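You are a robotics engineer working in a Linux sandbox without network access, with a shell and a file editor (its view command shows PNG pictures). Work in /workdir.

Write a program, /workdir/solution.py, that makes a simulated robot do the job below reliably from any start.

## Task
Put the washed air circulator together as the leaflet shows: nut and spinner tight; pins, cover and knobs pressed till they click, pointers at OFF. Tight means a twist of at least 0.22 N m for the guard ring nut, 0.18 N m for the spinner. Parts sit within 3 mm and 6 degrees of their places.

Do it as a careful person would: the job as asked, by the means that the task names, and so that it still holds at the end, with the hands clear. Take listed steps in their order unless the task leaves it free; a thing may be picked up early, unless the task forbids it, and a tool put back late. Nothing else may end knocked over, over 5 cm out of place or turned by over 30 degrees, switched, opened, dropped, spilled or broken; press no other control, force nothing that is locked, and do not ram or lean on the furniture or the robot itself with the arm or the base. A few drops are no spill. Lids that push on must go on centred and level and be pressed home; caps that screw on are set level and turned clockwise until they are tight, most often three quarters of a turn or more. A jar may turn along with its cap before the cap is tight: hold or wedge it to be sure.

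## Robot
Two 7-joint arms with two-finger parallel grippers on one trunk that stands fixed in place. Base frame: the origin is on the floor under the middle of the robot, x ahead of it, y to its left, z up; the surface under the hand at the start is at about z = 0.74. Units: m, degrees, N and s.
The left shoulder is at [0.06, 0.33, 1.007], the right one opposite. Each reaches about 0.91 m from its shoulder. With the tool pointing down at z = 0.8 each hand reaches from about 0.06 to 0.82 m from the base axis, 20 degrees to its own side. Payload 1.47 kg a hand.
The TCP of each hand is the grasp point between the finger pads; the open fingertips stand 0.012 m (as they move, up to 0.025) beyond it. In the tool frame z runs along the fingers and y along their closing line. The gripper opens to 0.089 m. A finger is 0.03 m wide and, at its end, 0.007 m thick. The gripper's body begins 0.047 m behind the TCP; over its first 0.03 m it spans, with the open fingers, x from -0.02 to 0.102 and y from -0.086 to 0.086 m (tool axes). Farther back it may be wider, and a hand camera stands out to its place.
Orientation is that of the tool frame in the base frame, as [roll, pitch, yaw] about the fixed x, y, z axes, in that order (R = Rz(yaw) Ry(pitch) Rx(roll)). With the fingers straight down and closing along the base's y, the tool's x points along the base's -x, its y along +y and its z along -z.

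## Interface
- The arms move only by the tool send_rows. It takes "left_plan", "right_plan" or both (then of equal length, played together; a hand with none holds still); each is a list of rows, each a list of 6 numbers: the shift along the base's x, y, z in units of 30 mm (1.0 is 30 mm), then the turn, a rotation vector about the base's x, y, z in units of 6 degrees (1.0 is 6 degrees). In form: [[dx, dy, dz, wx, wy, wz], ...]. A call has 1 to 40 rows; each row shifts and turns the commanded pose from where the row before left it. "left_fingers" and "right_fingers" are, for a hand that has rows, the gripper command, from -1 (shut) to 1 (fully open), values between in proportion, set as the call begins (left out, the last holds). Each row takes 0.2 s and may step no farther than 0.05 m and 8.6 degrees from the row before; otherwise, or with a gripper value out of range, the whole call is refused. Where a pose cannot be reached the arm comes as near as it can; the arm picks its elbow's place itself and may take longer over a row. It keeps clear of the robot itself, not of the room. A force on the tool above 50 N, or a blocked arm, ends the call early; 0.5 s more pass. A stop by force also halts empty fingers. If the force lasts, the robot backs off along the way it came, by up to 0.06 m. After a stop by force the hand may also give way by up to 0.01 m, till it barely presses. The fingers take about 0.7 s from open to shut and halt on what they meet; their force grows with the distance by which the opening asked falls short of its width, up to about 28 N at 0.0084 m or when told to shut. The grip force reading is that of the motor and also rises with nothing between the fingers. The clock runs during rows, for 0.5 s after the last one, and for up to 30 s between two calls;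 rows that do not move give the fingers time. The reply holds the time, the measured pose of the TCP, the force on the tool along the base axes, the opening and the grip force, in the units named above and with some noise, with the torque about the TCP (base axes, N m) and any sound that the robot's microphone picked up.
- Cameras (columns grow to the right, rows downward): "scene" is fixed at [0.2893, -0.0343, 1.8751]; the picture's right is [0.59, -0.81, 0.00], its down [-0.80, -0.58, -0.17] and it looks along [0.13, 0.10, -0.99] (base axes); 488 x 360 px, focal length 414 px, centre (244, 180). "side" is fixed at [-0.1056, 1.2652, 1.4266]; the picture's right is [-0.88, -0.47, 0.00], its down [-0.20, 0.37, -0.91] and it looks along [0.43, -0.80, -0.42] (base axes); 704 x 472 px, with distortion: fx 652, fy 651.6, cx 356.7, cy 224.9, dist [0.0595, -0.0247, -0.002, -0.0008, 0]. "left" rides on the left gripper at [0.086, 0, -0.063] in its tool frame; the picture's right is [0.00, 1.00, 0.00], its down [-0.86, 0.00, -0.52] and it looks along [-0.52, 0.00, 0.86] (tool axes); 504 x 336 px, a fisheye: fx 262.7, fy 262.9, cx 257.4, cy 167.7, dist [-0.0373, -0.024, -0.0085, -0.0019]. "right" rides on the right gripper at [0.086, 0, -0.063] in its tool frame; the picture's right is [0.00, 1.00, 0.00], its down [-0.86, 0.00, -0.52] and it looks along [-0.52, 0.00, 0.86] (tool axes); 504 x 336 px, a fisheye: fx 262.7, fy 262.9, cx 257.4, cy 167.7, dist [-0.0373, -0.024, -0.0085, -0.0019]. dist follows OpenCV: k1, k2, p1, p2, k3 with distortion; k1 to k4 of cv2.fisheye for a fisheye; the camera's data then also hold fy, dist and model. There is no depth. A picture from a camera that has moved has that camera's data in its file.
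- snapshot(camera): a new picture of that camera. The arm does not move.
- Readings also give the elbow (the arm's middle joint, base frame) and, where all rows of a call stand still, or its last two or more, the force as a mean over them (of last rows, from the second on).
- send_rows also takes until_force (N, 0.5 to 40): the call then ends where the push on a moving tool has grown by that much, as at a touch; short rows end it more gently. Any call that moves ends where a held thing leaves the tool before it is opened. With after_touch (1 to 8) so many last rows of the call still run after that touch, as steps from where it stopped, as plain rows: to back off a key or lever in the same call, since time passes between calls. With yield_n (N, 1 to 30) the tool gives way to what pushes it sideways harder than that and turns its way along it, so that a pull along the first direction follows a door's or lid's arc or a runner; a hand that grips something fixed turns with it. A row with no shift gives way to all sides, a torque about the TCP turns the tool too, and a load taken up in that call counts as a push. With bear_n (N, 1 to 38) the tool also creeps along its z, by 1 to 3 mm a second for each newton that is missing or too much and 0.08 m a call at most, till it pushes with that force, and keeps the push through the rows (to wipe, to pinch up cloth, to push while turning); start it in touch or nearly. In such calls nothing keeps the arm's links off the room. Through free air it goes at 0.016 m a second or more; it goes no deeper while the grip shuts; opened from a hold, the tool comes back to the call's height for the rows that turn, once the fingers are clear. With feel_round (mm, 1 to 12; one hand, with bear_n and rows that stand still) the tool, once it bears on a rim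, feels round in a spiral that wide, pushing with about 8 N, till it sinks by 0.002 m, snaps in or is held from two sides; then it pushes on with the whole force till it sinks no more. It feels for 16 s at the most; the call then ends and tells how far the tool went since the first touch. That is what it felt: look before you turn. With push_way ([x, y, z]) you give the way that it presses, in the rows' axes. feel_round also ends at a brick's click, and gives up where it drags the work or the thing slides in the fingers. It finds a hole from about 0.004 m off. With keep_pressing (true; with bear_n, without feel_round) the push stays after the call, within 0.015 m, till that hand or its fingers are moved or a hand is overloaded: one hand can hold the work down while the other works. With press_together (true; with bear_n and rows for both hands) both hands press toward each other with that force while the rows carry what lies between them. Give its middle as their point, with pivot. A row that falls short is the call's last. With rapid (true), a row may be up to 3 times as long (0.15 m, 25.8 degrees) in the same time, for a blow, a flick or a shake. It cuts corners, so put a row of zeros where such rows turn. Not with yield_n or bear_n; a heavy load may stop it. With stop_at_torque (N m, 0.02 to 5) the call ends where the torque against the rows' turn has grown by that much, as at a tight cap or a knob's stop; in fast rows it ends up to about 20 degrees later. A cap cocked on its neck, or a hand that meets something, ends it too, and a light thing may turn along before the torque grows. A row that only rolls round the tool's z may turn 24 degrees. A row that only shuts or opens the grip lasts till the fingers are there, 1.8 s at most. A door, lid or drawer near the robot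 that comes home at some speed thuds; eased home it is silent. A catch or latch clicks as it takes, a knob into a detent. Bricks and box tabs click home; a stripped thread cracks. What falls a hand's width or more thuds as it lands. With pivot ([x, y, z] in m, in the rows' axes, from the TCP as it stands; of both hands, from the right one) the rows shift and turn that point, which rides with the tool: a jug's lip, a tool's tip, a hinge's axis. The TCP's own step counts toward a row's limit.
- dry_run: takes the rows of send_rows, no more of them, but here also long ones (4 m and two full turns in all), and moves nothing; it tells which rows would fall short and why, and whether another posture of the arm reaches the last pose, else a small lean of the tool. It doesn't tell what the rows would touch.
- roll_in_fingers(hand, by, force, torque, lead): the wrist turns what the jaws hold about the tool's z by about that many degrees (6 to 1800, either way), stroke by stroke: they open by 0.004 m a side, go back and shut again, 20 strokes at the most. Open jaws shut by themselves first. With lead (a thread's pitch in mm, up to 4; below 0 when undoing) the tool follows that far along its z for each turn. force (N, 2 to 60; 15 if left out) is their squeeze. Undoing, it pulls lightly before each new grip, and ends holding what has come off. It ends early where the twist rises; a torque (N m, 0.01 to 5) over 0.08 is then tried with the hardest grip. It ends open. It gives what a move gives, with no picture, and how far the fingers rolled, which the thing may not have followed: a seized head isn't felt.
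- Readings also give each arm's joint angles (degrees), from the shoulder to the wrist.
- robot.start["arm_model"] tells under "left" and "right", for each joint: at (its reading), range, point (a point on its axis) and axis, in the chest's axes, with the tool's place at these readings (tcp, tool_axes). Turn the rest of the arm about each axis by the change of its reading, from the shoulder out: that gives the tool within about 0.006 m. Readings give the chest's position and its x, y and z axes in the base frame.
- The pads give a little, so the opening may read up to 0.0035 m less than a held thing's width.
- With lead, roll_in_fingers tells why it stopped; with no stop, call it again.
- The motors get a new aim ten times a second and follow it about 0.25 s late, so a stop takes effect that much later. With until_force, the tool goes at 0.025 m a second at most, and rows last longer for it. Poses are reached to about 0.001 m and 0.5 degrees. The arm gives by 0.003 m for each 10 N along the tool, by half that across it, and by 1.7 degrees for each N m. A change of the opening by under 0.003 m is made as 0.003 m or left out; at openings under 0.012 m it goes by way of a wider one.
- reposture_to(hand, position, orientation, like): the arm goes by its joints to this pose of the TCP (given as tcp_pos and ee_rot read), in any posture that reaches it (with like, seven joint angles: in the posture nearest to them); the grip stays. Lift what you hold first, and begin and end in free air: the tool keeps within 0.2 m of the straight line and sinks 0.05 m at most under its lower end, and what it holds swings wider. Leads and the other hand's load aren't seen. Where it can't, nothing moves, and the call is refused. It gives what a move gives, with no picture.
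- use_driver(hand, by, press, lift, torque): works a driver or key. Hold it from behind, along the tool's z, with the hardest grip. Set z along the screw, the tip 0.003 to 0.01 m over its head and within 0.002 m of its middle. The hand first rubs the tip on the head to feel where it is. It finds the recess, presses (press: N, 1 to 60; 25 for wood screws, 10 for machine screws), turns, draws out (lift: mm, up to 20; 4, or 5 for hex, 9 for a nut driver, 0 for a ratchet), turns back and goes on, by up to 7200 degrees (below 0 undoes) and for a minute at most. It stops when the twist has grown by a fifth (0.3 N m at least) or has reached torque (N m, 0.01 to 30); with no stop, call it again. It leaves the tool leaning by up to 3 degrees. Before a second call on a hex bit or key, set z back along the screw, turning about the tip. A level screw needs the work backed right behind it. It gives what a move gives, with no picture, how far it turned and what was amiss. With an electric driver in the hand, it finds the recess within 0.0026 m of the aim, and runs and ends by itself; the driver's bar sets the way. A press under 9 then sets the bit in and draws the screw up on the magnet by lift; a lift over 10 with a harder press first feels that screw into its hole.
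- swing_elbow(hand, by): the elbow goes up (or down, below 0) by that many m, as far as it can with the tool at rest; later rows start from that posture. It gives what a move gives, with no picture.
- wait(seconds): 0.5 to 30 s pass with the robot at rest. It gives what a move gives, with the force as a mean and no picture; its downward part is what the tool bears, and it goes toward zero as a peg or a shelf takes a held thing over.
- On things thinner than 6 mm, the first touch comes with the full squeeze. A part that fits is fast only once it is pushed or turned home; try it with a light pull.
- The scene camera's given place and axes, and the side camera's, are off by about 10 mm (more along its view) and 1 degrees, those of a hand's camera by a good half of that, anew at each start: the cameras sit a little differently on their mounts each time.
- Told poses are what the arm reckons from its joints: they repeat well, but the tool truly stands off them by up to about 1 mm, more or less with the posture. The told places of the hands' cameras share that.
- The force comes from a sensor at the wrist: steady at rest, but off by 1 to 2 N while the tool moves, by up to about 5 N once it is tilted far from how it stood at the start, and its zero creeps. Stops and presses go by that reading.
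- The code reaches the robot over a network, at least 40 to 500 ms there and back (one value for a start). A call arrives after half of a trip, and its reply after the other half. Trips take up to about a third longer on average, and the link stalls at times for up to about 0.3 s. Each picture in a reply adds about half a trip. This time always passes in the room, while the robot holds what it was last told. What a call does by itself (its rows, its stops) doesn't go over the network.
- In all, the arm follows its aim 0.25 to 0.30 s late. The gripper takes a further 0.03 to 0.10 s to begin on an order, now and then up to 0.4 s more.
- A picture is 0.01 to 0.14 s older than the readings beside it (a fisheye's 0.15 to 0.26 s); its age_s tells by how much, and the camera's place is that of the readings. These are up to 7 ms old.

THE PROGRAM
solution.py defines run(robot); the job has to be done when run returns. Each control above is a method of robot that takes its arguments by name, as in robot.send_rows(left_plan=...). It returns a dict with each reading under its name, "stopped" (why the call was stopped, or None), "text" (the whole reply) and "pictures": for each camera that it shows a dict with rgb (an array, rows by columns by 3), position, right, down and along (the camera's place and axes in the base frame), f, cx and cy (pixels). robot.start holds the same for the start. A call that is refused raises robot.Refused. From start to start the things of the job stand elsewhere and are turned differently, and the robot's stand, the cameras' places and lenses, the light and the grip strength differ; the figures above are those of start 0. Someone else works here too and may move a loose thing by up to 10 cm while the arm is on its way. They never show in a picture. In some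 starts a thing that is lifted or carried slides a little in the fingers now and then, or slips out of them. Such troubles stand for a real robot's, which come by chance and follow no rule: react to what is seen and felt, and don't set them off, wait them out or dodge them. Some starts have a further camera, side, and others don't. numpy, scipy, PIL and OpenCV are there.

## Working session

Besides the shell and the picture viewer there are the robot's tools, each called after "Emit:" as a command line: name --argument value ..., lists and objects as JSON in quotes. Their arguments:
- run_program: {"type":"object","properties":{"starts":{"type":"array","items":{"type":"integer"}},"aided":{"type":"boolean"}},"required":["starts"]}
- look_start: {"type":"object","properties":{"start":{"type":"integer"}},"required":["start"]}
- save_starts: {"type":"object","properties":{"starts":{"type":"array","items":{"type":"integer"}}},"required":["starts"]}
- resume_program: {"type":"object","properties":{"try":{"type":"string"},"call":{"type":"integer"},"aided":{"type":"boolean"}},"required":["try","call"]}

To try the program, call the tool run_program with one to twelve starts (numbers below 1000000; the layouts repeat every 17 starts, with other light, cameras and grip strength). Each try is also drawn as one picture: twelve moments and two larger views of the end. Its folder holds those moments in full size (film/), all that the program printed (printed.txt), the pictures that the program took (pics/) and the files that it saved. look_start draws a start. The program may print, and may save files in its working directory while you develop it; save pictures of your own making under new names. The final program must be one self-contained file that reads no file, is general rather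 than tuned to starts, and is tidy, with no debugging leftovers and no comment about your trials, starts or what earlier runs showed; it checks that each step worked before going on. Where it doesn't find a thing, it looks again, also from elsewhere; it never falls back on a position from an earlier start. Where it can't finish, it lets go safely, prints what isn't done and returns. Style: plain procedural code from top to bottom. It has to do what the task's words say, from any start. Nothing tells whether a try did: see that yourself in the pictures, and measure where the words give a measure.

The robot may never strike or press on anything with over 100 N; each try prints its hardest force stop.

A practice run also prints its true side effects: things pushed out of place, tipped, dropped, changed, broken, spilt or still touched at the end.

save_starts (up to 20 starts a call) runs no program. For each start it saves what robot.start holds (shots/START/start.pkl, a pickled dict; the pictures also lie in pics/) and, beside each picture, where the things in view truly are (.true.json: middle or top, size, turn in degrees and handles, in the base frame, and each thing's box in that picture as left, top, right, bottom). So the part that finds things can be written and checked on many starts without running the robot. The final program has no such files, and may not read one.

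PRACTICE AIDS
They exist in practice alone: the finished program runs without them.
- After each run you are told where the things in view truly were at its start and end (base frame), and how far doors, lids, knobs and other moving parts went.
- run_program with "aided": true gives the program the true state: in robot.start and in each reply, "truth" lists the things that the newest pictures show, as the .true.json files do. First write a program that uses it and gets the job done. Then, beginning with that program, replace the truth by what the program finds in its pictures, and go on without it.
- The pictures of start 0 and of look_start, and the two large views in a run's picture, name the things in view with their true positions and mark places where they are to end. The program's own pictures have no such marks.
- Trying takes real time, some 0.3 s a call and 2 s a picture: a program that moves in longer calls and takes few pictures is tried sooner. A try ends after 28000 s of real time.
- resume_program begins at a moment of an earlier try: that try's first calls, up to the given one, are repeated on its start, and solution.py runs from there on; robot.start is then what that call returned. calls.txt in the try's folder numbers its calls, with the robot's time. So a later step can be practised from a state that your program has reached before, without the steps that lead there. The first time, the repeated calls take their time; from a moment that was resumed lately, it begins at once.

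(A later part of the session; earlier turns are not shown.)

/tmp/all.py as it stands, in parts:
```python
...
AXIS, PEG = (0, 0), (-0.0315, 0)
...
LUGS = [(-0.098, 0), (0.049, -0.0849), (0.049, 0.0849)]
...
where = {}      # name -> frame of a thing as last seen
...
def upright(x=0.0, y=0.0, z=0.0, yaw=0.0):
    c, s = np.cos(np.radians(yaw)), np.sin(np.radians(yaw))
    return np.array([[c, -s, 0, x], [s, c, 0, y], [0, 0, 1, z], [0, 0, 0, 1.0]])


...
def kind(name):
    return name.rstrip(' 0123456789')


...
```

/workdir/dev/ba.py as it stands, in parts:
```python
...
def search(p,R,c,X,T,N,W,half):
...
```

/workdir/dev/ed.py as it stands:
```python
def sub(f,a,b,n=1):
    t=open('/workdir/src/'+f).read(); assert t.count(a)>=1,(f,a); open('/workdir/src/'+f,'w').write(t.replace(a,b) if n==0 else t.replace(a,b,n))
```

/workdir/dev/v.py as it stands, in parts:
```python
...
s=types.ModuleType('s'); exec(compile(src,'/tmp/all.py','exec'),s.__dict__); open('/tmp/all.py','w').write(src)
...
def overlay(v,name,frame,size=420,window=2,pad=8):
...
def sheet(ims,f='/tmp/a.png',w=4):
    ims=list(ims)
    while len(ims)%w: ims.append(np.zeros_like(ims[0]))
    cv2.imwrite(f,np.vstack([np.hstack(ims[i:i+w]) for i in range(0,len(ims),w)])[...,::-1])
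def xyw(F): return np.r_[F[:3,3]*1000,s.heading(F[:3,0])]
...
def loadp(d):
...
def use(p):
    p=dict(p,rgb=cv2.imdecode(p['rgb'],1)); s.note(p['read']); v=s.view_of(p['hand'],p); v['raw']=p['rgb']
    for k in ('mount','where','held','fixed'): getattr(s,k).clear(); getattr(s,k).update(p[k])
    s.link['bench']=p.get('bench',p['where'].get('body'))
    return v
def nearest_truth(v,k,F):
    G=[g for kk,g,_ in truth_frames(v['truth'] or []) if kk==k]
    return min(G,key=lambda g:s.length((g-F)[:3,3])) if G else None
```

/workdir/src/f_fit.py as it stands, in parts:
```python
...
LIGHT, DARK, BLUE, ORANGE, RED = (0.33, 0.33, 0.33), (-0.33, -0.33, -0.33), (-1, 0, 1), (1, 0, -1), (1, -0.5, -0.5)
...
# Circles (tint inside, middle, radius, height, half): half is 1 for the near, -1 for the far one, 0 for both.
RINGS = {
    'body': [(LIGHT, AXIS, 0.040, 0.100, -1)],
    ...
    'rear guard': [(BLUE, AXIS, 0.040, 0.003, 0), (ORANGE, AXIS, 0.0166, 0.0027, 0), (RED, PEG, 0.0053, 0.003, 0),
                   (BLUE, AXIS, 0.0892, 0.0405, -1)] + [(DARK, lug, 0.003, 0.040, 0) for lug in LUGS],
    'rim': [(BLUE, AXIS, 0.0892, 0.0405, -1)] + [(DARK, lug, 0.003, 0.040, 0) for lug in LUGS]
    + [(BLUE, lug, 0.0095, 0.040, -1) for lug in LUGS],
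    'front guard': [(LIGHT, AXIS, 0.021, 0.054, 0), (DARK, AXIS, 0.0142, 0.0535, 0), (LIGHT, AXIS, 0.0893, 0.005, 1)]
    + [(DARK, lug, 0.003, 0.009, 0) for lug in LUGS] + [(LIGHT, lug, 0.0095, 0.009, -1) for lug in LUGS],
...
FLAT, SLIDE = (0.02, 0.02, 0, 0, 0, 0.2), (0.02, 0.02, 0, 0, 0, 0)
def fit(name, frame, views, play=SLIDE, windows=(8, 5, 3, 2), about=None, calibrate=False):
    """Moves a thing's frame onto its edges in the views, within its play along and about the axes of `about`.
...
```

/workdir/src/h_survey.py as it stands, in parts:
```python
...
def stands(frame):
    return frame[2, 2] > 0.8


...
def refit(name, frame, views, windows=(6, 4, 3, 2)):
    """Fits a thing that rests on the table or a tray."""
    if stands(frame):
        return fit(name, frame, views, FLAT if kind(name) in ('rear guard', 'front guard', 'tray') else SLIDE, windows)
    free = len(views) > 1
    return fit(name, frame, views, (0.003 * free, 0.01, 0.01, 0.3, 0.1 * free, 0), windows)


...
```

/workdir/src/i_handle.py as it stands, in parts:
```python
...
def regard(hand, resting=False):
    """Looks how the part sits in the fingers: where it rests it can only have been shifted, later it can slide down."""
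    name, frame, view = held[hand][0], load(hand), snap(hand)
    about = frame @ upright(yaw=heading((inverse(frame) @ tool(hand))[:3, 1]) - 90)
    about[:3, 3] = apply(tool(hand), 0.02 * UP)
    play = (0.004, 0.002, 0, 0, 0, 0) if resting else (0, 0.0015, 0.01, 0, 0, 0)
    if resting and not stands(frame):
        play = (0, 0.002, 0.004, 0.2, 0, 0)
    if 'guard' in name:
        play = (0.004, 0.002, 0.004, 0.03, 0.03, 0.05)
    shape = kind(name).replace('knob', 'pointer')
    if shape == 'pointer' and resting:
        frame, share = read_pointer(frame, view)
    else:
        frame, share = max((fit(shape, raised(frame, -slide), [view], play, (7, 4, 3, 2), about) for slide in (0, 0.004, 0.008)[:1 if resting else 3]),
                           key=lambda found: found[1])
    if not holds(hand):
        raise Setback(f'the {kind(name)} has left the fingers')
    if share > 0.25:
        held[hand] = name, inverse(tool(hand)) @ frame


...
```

View /tmp/a.png

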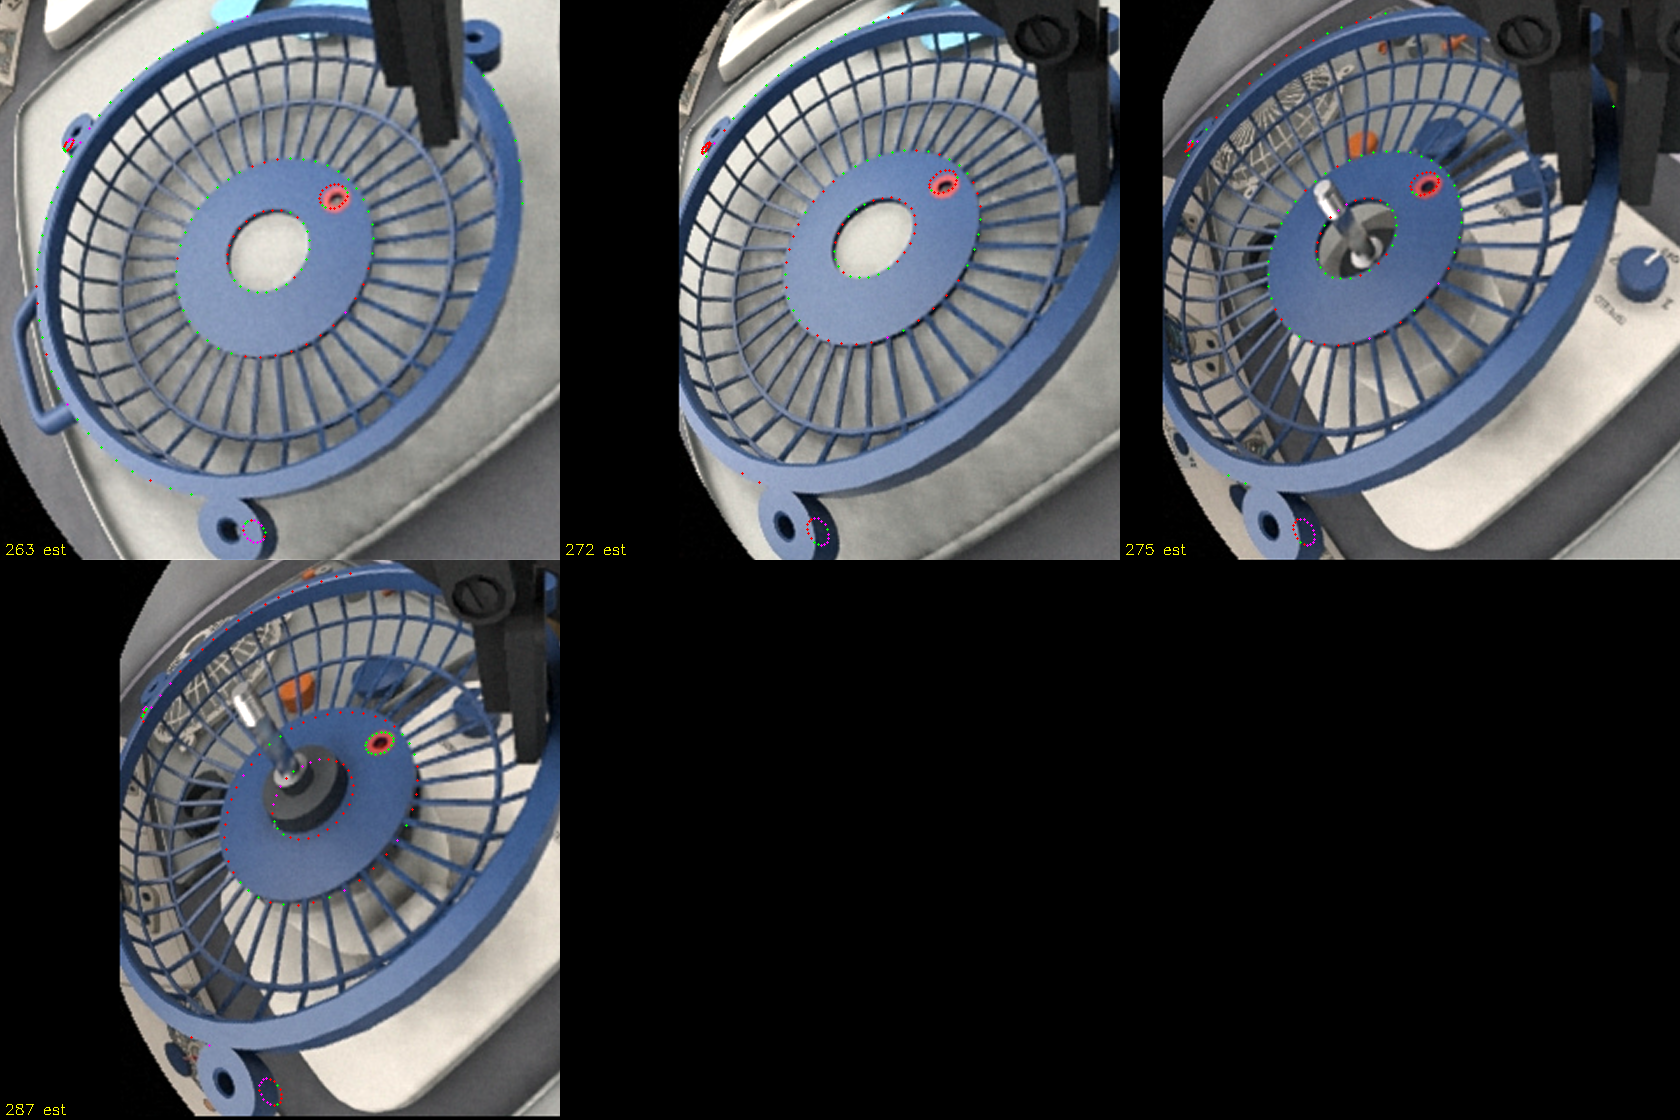

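```bash
cd /workdir/dev && cat > p.py <<'EOF'
from ed import sub
sub('f_fit.py', """                   (BLUE, AXIS, 0.0892, 0.0405, -1)] + [(DARK, lug, 0.003, 0.040, 0) for lug in LUGS],
    'rim': [(BLUE, AXIS, 0.0892, 0.0405, -1)] + [(DARK, lug, 0.003, 0.040, 0) for lug in LUGS]
    + [(BLUE, lug, 0.0095, 0.040, -1) for lug in LUGS],
""", """                   *RIM],
    'rim': RIM,
""")
sub('f_fit.py', """RINGS = {""", """RIM = [(BLUE, AXIS, 0.0892, 0.0405, -1)] + [ring for lug in LUGS for ring in ((DARK, lug, 0.003, 0.040, 0), (BLUE, lug, 0.0095, 0.040, -1))]
RINGS = {""")
sub('h_survey.py', """    if stands(frame):
        return fit(name, frame, views, FLAT if kind(name) in ('rear guard', 'front guard', 'tray') else SLIDE, windows)
""", """    if 'guard' in name:
        return max((fit(name, frame @ upright(yaw=yaw), views, FLAT, windows) for yaw in (0, 4, -4, 8, -8, 12, -12)), key=lambda found: found[1])
    if stands(frame):
        return fit(name, frame, views, SLIDE, windows)
""")
EOF
python p.py && cat > t27.py <<'EOF'
# rear/front guard hover pictures: refit vs truth
from v import *
import re
ims=[]
for d in sorted(glob.glob('../runs/022_start*')):
    P=loadp(d); log=open(d+'/log.txt').read().split('\n')
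    for i,l in enumerate(log):
        m=re.search(r'#(\d+) +> grasp \w+ (\w+ guard)',l)
        if m:
            c=int(m.group(1)); name=m.group(2); v=use(P[c]); G=nearest_truth(v,name,s.where[name])
            out=[]
            for y0 in (0,6,-9):
                F,q=s.refit(name,s.where[name]@s.upright(yaw=y0),[v],(10,6,4,3,2))
                out.append('%.2f %s'%(q,xyw(F)-xyw(G)))
            print(d[-7:],name,*out)
            if name=='rear guard' and len(ims)<6: ims.append(overlay(v,name,F,560))
sheet(ims,w=3)
EOF
python t27.py
```

```text
_start0 rear guard 0.80 [-0.13  0.11  0.    0.04] 0.80 [-0.13  0.11  0.    0.03] 0.80 [-0.12  0.12  0.    0.02]
_start0 front guard 0.83 [ 0.5  -0.28  0.   -0.25] 0.83 [ 0.5  -0.28  0.   -0.24] 0.83 [ 0.49 -0.3   0.   -0.25]
start12 rear guard 0.77 [ 0.16  0.13  0.   -0.16] 0.77 [ 0.18  0.15  0.   -0.15] 0.78 [ 0.17  0.15  0.   -0.14]
start12 front guard 0.86 [ 0.03 -0.48  0.   -0.12] 0.85 [ 0.02 -0.48  0.   -0.12] 0.85 [ 0.02 -0.48  0.   -0.12]
start14 rear guard 0.71 [-0.04 -0.46  0.    0.05] 0.71 [-0.05 -0.45  0.    0.05] 0.71 [-0.05 -0.46  0.    0.05]
start14 front guard 0.91 [-0.53  0.62  0.    0.1 ] 0.91 [-0.53  0.62  0.    0.11] 0.92 [-0.53  0.63  0.    0.11]
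start15 rear guard 0.72 [ 0.39 -1.41  0.    0.17] 0.72 [ 0.39 -1.39  0.    0.17] 0.72 [ 0.39 -1.39  0.    0.16]
start15 front guard 0.93 [ 0.37 -0.09  0.   -0.23] 0.92 [ 0.36 -0.09  0.   -0.23] 0.92 [ 0.36 -0.08  0.   -0.23]
_start2 rear guard 0.83 [-0.18 -0.53  0.   -0.2 ] 0.84 [-0.15 -0.54  0.   -0.17] 0.83 [-0.15 -0.55  0.   -0.19]
_start2 front guard 0.92 [ 0.08  0.79  0.   -0.04] 0.92 [ 0.08  0.79  0.   -0.05] 0.92 [ 0.08  0.79  0.   -0.04]
_start3 rear guard 0.81 [ 0.94  0.    0.   -0.18] 0.82 [ 0.95 -0.    0.   -0.18] 0.81 [ 0.95  0.01  0.   -0.17]
_start3 front guard 0.89 [-2.03 -1.27  0.   -0.16] 0.89 [-2.03 -1.27  0.   -0.17] 0.90 [-2.03 -1.28  0.   -0.16]
_start3 front guard 0.93 [-1.23 -1.26  0.   -0.24] 0.94 [-1.24 -1.27  0.   -0.24] 0.92 [-1.23 -1.26  0.   -0.24]
_start4 rear guard 0.84 [ 0.72 -0.12  0.    0.05] 0.84 [ 0.72 -0.11  0.    0.05] 0.83 [ 0.72 -0.11  0.    0.06]
_start4 front guard 0.93 [-0.33  0.71  0.   -0.88] 0.93 [-0.32  0.71  0.   -0.88] 0.93 [-0.32  0.71  0.   -0.88]
_start5 rear guard 0.78 [0.34 1.09 0.   0.13] 0.77 [0.35 1.08 0.   0.12] 0.77 [0.34 1.08 0.   0.1 ]
_start5 front guard 0.86 [ 0.05 -0.33  0.    0.15] 0.86 [ 0.05 -0.33  0.    0.16] 0.86 [ 0.05 -0.33  0.    0.15]
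_start6 rear guard 0.75 [ 0.15 -0.38  0.    0.14] 0.75 [ 0.15 -0.38  0.    0.14] 0.75 [ 0.14 -0.39  0.    0.14]
_start6 front guard 0.89 [0.23 0.58 0.   0.48] 0.89 [0.23 0.58 0.   0.48] 0.88 [0.22 0.58 0.   0.47]
_start7 rear guard 0.78 [-0.29  0.95  0.    0.03] 0.79 [-0.29  0.94  0.    0.05] 0.78 [-0.28  0.95  0.    0.03]
_start7 front guard 0.93 [ 0.05  0.27  0.   -0.45] 0.92 [ 0.05  0.27  0.   -0.45] 0.92 [ 0.05  0.27  0.   -0.45]
_start8 rear guard 0.74 [1.45 0.15 0.   0.36] 0.75 [1.45 0.15 0.   0.36] 0.74 [1.46 0.16 0.   0.36]
_start9 rear guard 0.82 [ 0.49 -0.09  0.    0.27] 0.82 [ 0.49 -0.08  0.    0.27] 0.82 [ 0.47 -0.1   0.    0.27]
```

View /tmp/a.png

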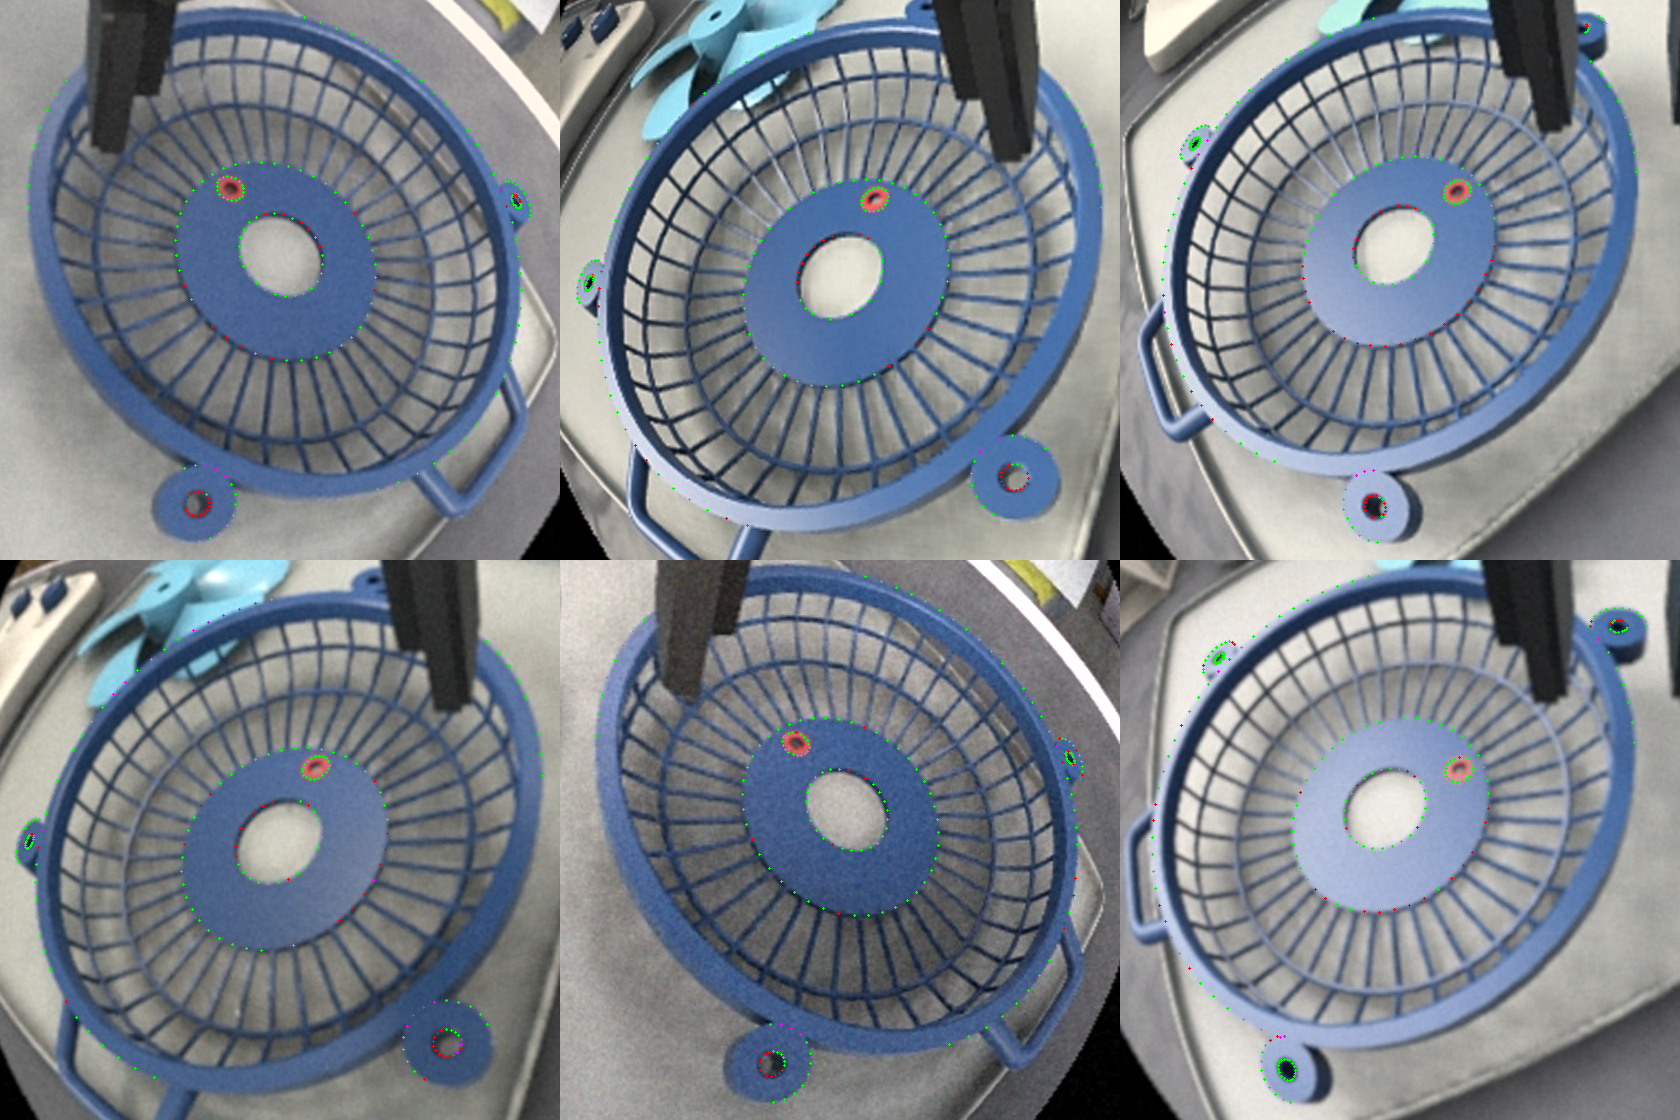

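```bash
cd /workdir && grep -n "insert" runs/022_start9/log.txt | head; awk '/> fit_spinner/{f=1} f&&/> insert/{g=1} g{print; n++} n>40{exit}' runs/022_start9/log.txt | cut -c1-160
```

```text
86: 117.0 #78    > insert right 0.01 0.002
143: 175.4 #121    > insert left 0.01 0.002
226: 260.6 #186    > insert right 0.01 0.002
306: 341.7 #248    > insert left 0.018 0.002
377: 421.5 #305    > insert right 0.008 0.002
522: 706.0 #433    > insert left 0.037 0.002
598: 784.5 #494    > insert right 0.004 0.0015
684: 871.6 #571     ! insert Setback('the spinner did not go into its place')
741: 931.9 #613    > insert right 0.004 0.0015
821:1013.9 #684     ! insert Setback('the spinner did not go into its place')
 784.5 #494    > insert right 0.004 0.0015
 788.9 #495     . send r 18  (0.7113 0.0861 0.9450 s30 l40) F [-0.4, -0.2, 0.1] Tz 0.01 o 0.0288 q3 6 q7 11  
 788.9 #495     > regard right
 788.9 #496      fit spinner moved [ 0.  -0.   2.3] share 0.90 err [-0.7 -0.1  2. ] true [0.719, 0.09, 0.922] yaw -75.0/-74 tilt 0/0
 788.9 #496      fit spinner moved [0.  0.  6.2] share 0.90 err [-0.7 -0.1  1.9] true [0.719, 0.09, 0.922] yaw -75.0/-74 tilt 0/0
 788.9 #496      fit spinner moved [ 0.   0.  10.3] share 0.90 err [-0.7 -0.1  1.9] true [0.719, 0.09, 0.922] yaw -75.0/-74 tilt 0/0
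 788.9 #496       in hand [-13.1   0.2  28.2] err [-0.7 -0.1  2. ] true [0.719, 0.09, 0.922] yaw -75.0/-74 tilt 0/0
 790.5 #497     . send r 4 {'until_force': 6} (0.7121 0.0868 0.9352 s30 l40) F [-0.42, -0.13, 0.39] Tz 0.01 o 0.0288 q3 5 q7 12  
 791.5 #498     . send r 2  (0.7121 0.0869 0.9332 s30 l40) F [-0.8, -0.1, -0.1] Tz -0.01 o 0.0288 q3 5 q7 12  
 792.5 #499     . send r 2  (0.7120 0.0868 0.9313 s30 l40) F [-0.5, 0.0, -0.2] Tz -0.01 o 0.0288 q3 5 q7 12  
 793.5 #500     . send r 2  (0.7120 0.0866 0.9297 s30 l40) F [-0.8, -0.2, 0.6] Tz -0.02 o 0.0288 q3 5 q7 12  
 794.5 #501     . send r 2  (0.7120 0.0866 0.9297 s30 l40) F [0.9, -0.4, 2.4] Tz -0.01 o 0.0288 q3 5 q7 12  
 795.5 #502     . send r 2  (0.7120 0.0866 0.9297 s30 l40) F [-1.6, -1.0, 4.5] Tz -0.03 o 0.0288 q3 5 q7 12  
 795.5 #502     > regard right
 795.5 #503      fit spinner moved [-0.2  0.3  1.2] share 0.79 err [-1.1  0.7  3.9] true [0.72, 0.09, 0.906] yaw -75.0/-75 tilt 0/0
 795.5 #503      fit spinner moved [-0.2  0.3  5.2] share 0.79 err [-1.1  0.7  3.9] true [0.72, 0.09, 0.906] yaw -75.0/-75 tilt 0/0
 795.5 #503      fit spinner moved [-0.2  0.3  9.2] share 0.79 err [-1.1  0.7  3.9] true [0.72, 0.09, 0.906] yaw -75.0/-75 tilt 0/0
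 795.5 #503       in hand [-12.3  -0.1  27.2] err [-1.1  0.7  3.9] true [0.72, 0.09, 0.906] yaw -75.0/-75 tilt 0/0
 797.1 #504     . send r 4  (0.7121 0.0867 0.9297 s30 l40) F [-3.7, -1.9, 0.1] Tz -0.04 o 0.0288 q3 5 q7 12  
 798.1 #505     . send r 2  (0.7120 0.0866 0.9297 s30 l40) F [-0.7, -0.3, 1.7] Tz -0.01 o 0.0288 q3 5 q7 12  
 799.1 #506     . send r 2  (0.7120 0.0866 0.9297 s30 l40) F [-3.2, -1.0, 5.2] Tz -0.03 o 0.0288 q3 5 q7 12  
 800.5 #507     . send r 4  (0.7121 0.0867 0.9297 s30 l40) F [-2.8, -1.4, -1.0] Tz -0.06 o 0.0288 q3 5 q7 12  
 801.6 #508     . send r 2  (0.7120 0.0867 0.9297 s30 l40) F [1.2, -0.6, 2.2] Tz -0.01 o 0.0288 q3 5 q7 12  
 802.6 #509     . send r 2  (0.7120 0.0867 0.9297 s30 l40) F [-0.7, -0.9, 3.7] Tz -0.03 o 0.0288 q3 5 q7 12  
 803.6 #510     . send r 2  (0.7120 0.0867 0.9297 s30 l40) F [-1.3, -1.2, 4.7] Tz -0.03 o 0.0288 q3 5 q7 12  
 805.0 #511     . send r 4  (0.7120 0.0867 0.9297 s30 l40) F [1.9, 0.3, -1.1] Tz 0.0 o 0.0288 q3 5 q7 12  
 806.0 #512     . send r 2  (0.7120 0.0867 0.9297 s30 l40) F [-3.0, -2.6, 2.5] Tz -0.03 o 0.0288 q3 5 q7 12  
 807.0 #513     . send r 2  (0.7119 0.0866 0.9297 s30 l40) F [0.4, 0.6, 2.9] Tz 0.0 o 0.0288 q3 5 q7 12  
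 808.0 #514     . send r 2  (0.7119 0.0867 0.9297 s30 l40) F [-2.2, -1.6, 4.9] Tz -0.01 o 0.0288 q3 5 q7 12  
 809.4 #515     . send r 4  (0.7120 0.0866 0.9297 s30 l40) F [1.8, 1.9, -1.5] Tz -0.02 o 0.0288 q3 5 q7 12  
 810.4 #516     . send r 2  (0.7120 0.0866 0.9297 s30 l40) F [-1.0, -0.4, 2.3] Tz -0.01 o 0.0288 q3 5 q7 12  
 811.5 #517     . send r 2  (0.7119 0.0866 0.9297 s30 l40) F [-1.6, -0.6, 3.2] Tz -0.03 o 0.0288 q3 5 q7 12  
 812.5 #518     . send r 2  (0.7119 0.0866 0.9297 s30 l40) F [-2.3, -1.2, 5.4] Tz -0.02 o 0.0288 q3 5 q7 12  
 813.9 #519     . send r 4  (0.7120 0.0866 0.9297 s31 l40) F [-0.8, 2.8, -1.5] Tz -0.03 o 0.0288 q3 5 q7 12  
 814.9 #520     . send r 2  (0.7120 0.0866 0.9297 s30 l40) F [-1.6, 0.5, 2.2] Tz 0.02 o 0.0288 q3 5 q7 12  
 815.9 #521     . send r 2  (0.7120 0.0866 0.9297 s30 l40) F [-2.0, 0.1, 3.3] Tz 0.02 o 0.0288 q3 5 q7 12  
 816.9 #522     . send r 2  (0.7119 0.0866 0.9297 s30 l40) F [-1.4, -0.1, 5.1] Tz 0.0 o 0.0288 q3 5 q7 12  
 818.3 #523     . send r 4  (0.7120 0.0866 0.9297 s31 l40) F [-4.1, 0.4, -0.4] Tz -0.01 o 0.0288 q3 5 q7 12  
 819.3 #524     . send r 2  (0.7120 0.0866 0.9297 s30 l40) F [-1.2, 0.6, 1.6] Tz 0.01 o 0.0288 q3 5 q7 12  
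 820.3 #525     . send r 2  (0.7120 0.0866 0.9297 s30 l40) F [-4.0, -0.6, 4.7] Tz -0.01 o 0.0288 q3 5 q7 12  
 821.8 #526     . send r 4  (0.7121 0.0867 0.9298 s30 l40) F [-5.9, -2.5, 0.8] Tz 0.02 o 0.0288 q3 5 q7 12  
```

```bash
cd /workdir && grep -n -B12 -A6 "was stopped on its way" runs/022_start0/log.txt | head -60 | cut -c1-260
```

```text
697-1135.6 #579   fit front guard moved [0.4 0.3 0. ] share 0.93 err [ 0.4 -0.4  0. ] true [0.459, 0.139, 0.903] yaw -91.0/-91 tilt 0/0
698-1135.6 #579  > fit_pin pin 1
699-1135.6 #579   > find pin 1
700-1135.6 #579    > survey right 0
701-1139.2 #580     . repo r 0  (0.4069 -0.0238 0.9949 s41 l17) F [-0.3, -0.6, 0.9] Tz 0.05 o 0.0888 q3 0 q7 0  
702-1140.7 #581     . send r 3  (0.4065 -0.0240 0.9567 s42 l17) F [-0.4, -0.4, 1.1] Tz 0.05 o 0.0888 q3 0 q7 -0  
703-1143.6 #583     . repo r 0  (0.4351 -0.2070 0.9522 s18 l9) F [-0.1, -0.2, 1.0] Tz 0.03 o 0.0888 q3 1 q7 -0  
704-1145.7 #584     . send r 2  (0.4349 -0.2099 0.9523 s18 l9) F [-0.4, -0.3, 1.1] Tz 0.04 o 0.0888 q3 0 q7 -0  
705-1145.7 #585     fit tray moved [0. 0. 0.] share 0.95 err [ 0.3 -0.1  0. ] true [0.44, -0.145, 0.75] yaw -90.0/-90 tilt 0/0
706-1145.7 #585      seen cover(-68,-170) pin 1(-126,-404) pin 2(-154,-371) pin 3(-187,-298)
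707-1145.7 #585   > study_pins pin 1
708-1149.7 #586    . send r 11  (0.3790 -0.2571 0.9080 s39 l11) F [-0.5, -0.2, 0.6] Tz 0.02 o 0.0888 q3 -10 q7 -28 stopped in row 8 (right hand): the arm was blocked (forearm on something outside); the commanded pose is now the measured one {'the right forearm
709:1149.7 #586    ! study_pins Setback('the right arm was stopped on its way: stopped in row 8 (right hand): the arm was blocked (forearm on something outside); the commanded pose is now the measured one')
710:1149.7 #586   ! fit_pin Setback('the right arm was stopped on its way: stopped in row 8 (right hand): the arm was blocked (forearm on something outside); the commanded pose is now the measured one')
711-1149.7 #586  > recover
712-1149.7 #586  > fit_pin pin 1
713-1149.7 #586   > find pin 1
714-1149.7 #586    > survey right 0
715-1151.4 #587     . repo r 0  (0.4065 -0.0229 0.9553 s41 l17) F [-0.5, -0.6, 0.6] Tz 0.05 o 0.0888 q3 2 q7 0  {'the right forearm leant on something, up to 5 N': ''}
716-1152.8 #588     . send r 2  (0.4071 -0.0248 0.9557 s42 l17) F [-0.3, -0.6, 0.7] Tz 0.04 o 0.0888 q3 1 q7 -1  
717-1155.7 #590     . repo r 0  (0.4352 -0.2080 0.9518 s18 l9) F [-0.5, -0.2, 0.8] Tz 0.03 o 0.0888 q3 0 q7 -0  
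718-1157.8 #591     . send r 2  (0.4346 -0.2087 0.9527 s18 l9) F [-0.5, -0.1, 1.0] Tz 0.01 o 0.0888 q3 0 q7 -0  
719-1157.8 #592     fit tray moved [-0.1 -0.   0. ] share 0.91 err [ 0.3 -0.3  0. ] true [0.44, -0.145, 0.75] yaw -90.0/-90 tilt 0/0
720-1157.8 #592      seen cover(-68,-170) pin 1(-127,-404) pin 2(-155,-371) pin 3(-187,-298)
721-1157.8 #592   > study_pins pin 1
722-1163.6 #593    . send r 11  (0.3778 -0.2576 0.9083 s40 l11) F [-0.4, -0.6, 1.0] Tz 0.02 o 0.0888 q3 -5 q7 -32 stopped in row 8 (right hand): the arm was blocked; the commanded pose is now the measured one {'the right forearm leant on something, up to 17 N'
723:1163.6 #593    ! study_pins Setback('the right arm was stopped on its way: stopped in row 8 (right hand): the arm was blocked; the commanded pose is now the measured one')
724:1163.6 #593   ! fit_pin Setback('the right arm was stopped on its way: stopped in row 8 (right hand): the arm was blocked; the commanded pose is now the measured one')
725-1163.6 #593  > recover
726-1163.6 #593  > fit_pin pin 1
727-1163.6 #593   > find pin 1
728-1163.6 #593    > survey right 0
729-1165.3 #594     . repo r 0  (0.4065 -0.0222 0.9553 s41 l17) F [-0.3, -0.4, 1.2] Tz 0.04 o 0.0888 q3 1 q7 1  
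730-1166.6 #595     . send r 2  (0.4073 -0.0250 0.9557 s41 l17) F [-0.5, -0.5, 1.3] Tz 0.04 o 0.0888 q3 0 q7 -1  
731-1168.8 #597     . repo r 0  (0.4349 -0.2091 0.9517 s18 l9) F [-0.6, -0.3, 0.8] Tz 0.02 o 0.0888 q3 0 q7 -0  
732-1170.1 #598     . send r 2  (0.4346 -0.2070 0.9528 s18 l9) F [-0.2, -0.3, 1.0] Tz 0.04 o 0.0888 q3 0 q7 0  
733-1170.1 #599     fit tray moved [-0.1  0.2  0. ] share 0.96 err [ 0.5 -0.1  0. ] true [0.44, -0.145, 0.75] yaw -90.0/-90 tilt 0/0
734-1170.1 #599      seen cover(-68,-170) pin 1(-154,-370) pin 2(-126,-405) pin 3(-187,-297)
735-1170.1 #599   > study_pins pin 1
736-1174.5 #600    . send r 10  (0.3865 -0.2485 0.9348 s39 l11) F [-0.3, -0.1, 0.8] Tz 0.03 o 0.0888 q3 -9 q7 -26 stopped in row 7 (right hand): the arm was blocked; the commanded pose is now the measured one {'the right forearm leant on something, up to 23 N'
737:1174.5 #600    ! study_pins Setback('the right arm was stopped on its way: stopped in row 7 (right hand): the arm was blocked; the commanded pose is now the measured one')
738:1174.5 #600   ! fit_pin Setback('the right arm was stopped on its way: stopped in row 7 (right hand): the arm was blocked; the commanded pose is now the measured one')
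739-1174.5 #600  > recover
740-1174.5 #600  > fit_pin pin 1
741-1174.5 #600   > find pin 1
742-1174.5 #600    > survey right 0
743-1176.3 #601     . repo r 0  (0.4061 -0.0228 0.9555 s41 l17) F [-0.2, -0.8, 0.9] Tz 0.05 o 0.0888 q3 1 q7 0  {'the right forearm leant on something, up to 13 N': ''}
744-1177.6 #602     . send r 2  (0.4073 -0.0244 0.9558 s41 l17) F [-0.5, -0.3, 1.0] Tz 0.03 o 0.0888 q3 0 q7 -1  
745-1180.0 #604     . repo r 0  (0.4350 -0.2085 0.9519 s18 l9) F [-0.4, -0.4, 0.8] Tz 0.04 o 0.0888 q3 0 q7 0  
746-1181.3 #605     . send r 2  (0.4349 -0.2081 0.9522 s18 l9) F [-0.5, -0.2, 0.7] Tz 0.03 o 0.0888 q3 0 q7 -1  
747-1181.3 #606     fit tray moved [0.2 0.  0. ] share 0.96 err [ 0.4 -0.2  0. ] true [0.44, -0.145, 0.75] yaw -90.0/-90 tilt 0/0
748-1181.3 #606      seen cover(-68,-169) pin 1(-154,-370) pin 2(-127,-405) pin 3(-187,-297)
749-1181.3 #606   > study_pins pin 1
750-1186.6 #607    . send r 10  (0.3852 -0.2493 0.9346 s39 l11) F [-0.1, 0.0, 1.3] Tz 0.02 o 0.0888 q3 -6 q7 -28 stopped in row 7 (right hand): the arm was blocked (forearm on something outside); the commanded pose is now the measured one {'the right forearm l
751:1186.6 #607    ! study_pins Setback('the right arm was stopped on its way: stopped in row 7 (right hand): the arm was blocked (forearm on something outside); the commanded pose is now the measured one')
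752:1186.6 #607   ! fit_pin Setback('the right arm was stopped on its way: stopped in row 7 (right hand): the arm was blocked (forearm on something outside); the commanded pose is now the measured one')
753-1186.6 #607  > recover
754-1186.6 #607  > fit_pin pin 1
755-1186.6 #607   > find pin 1
756-1186.6 #607    > survey right 0
```

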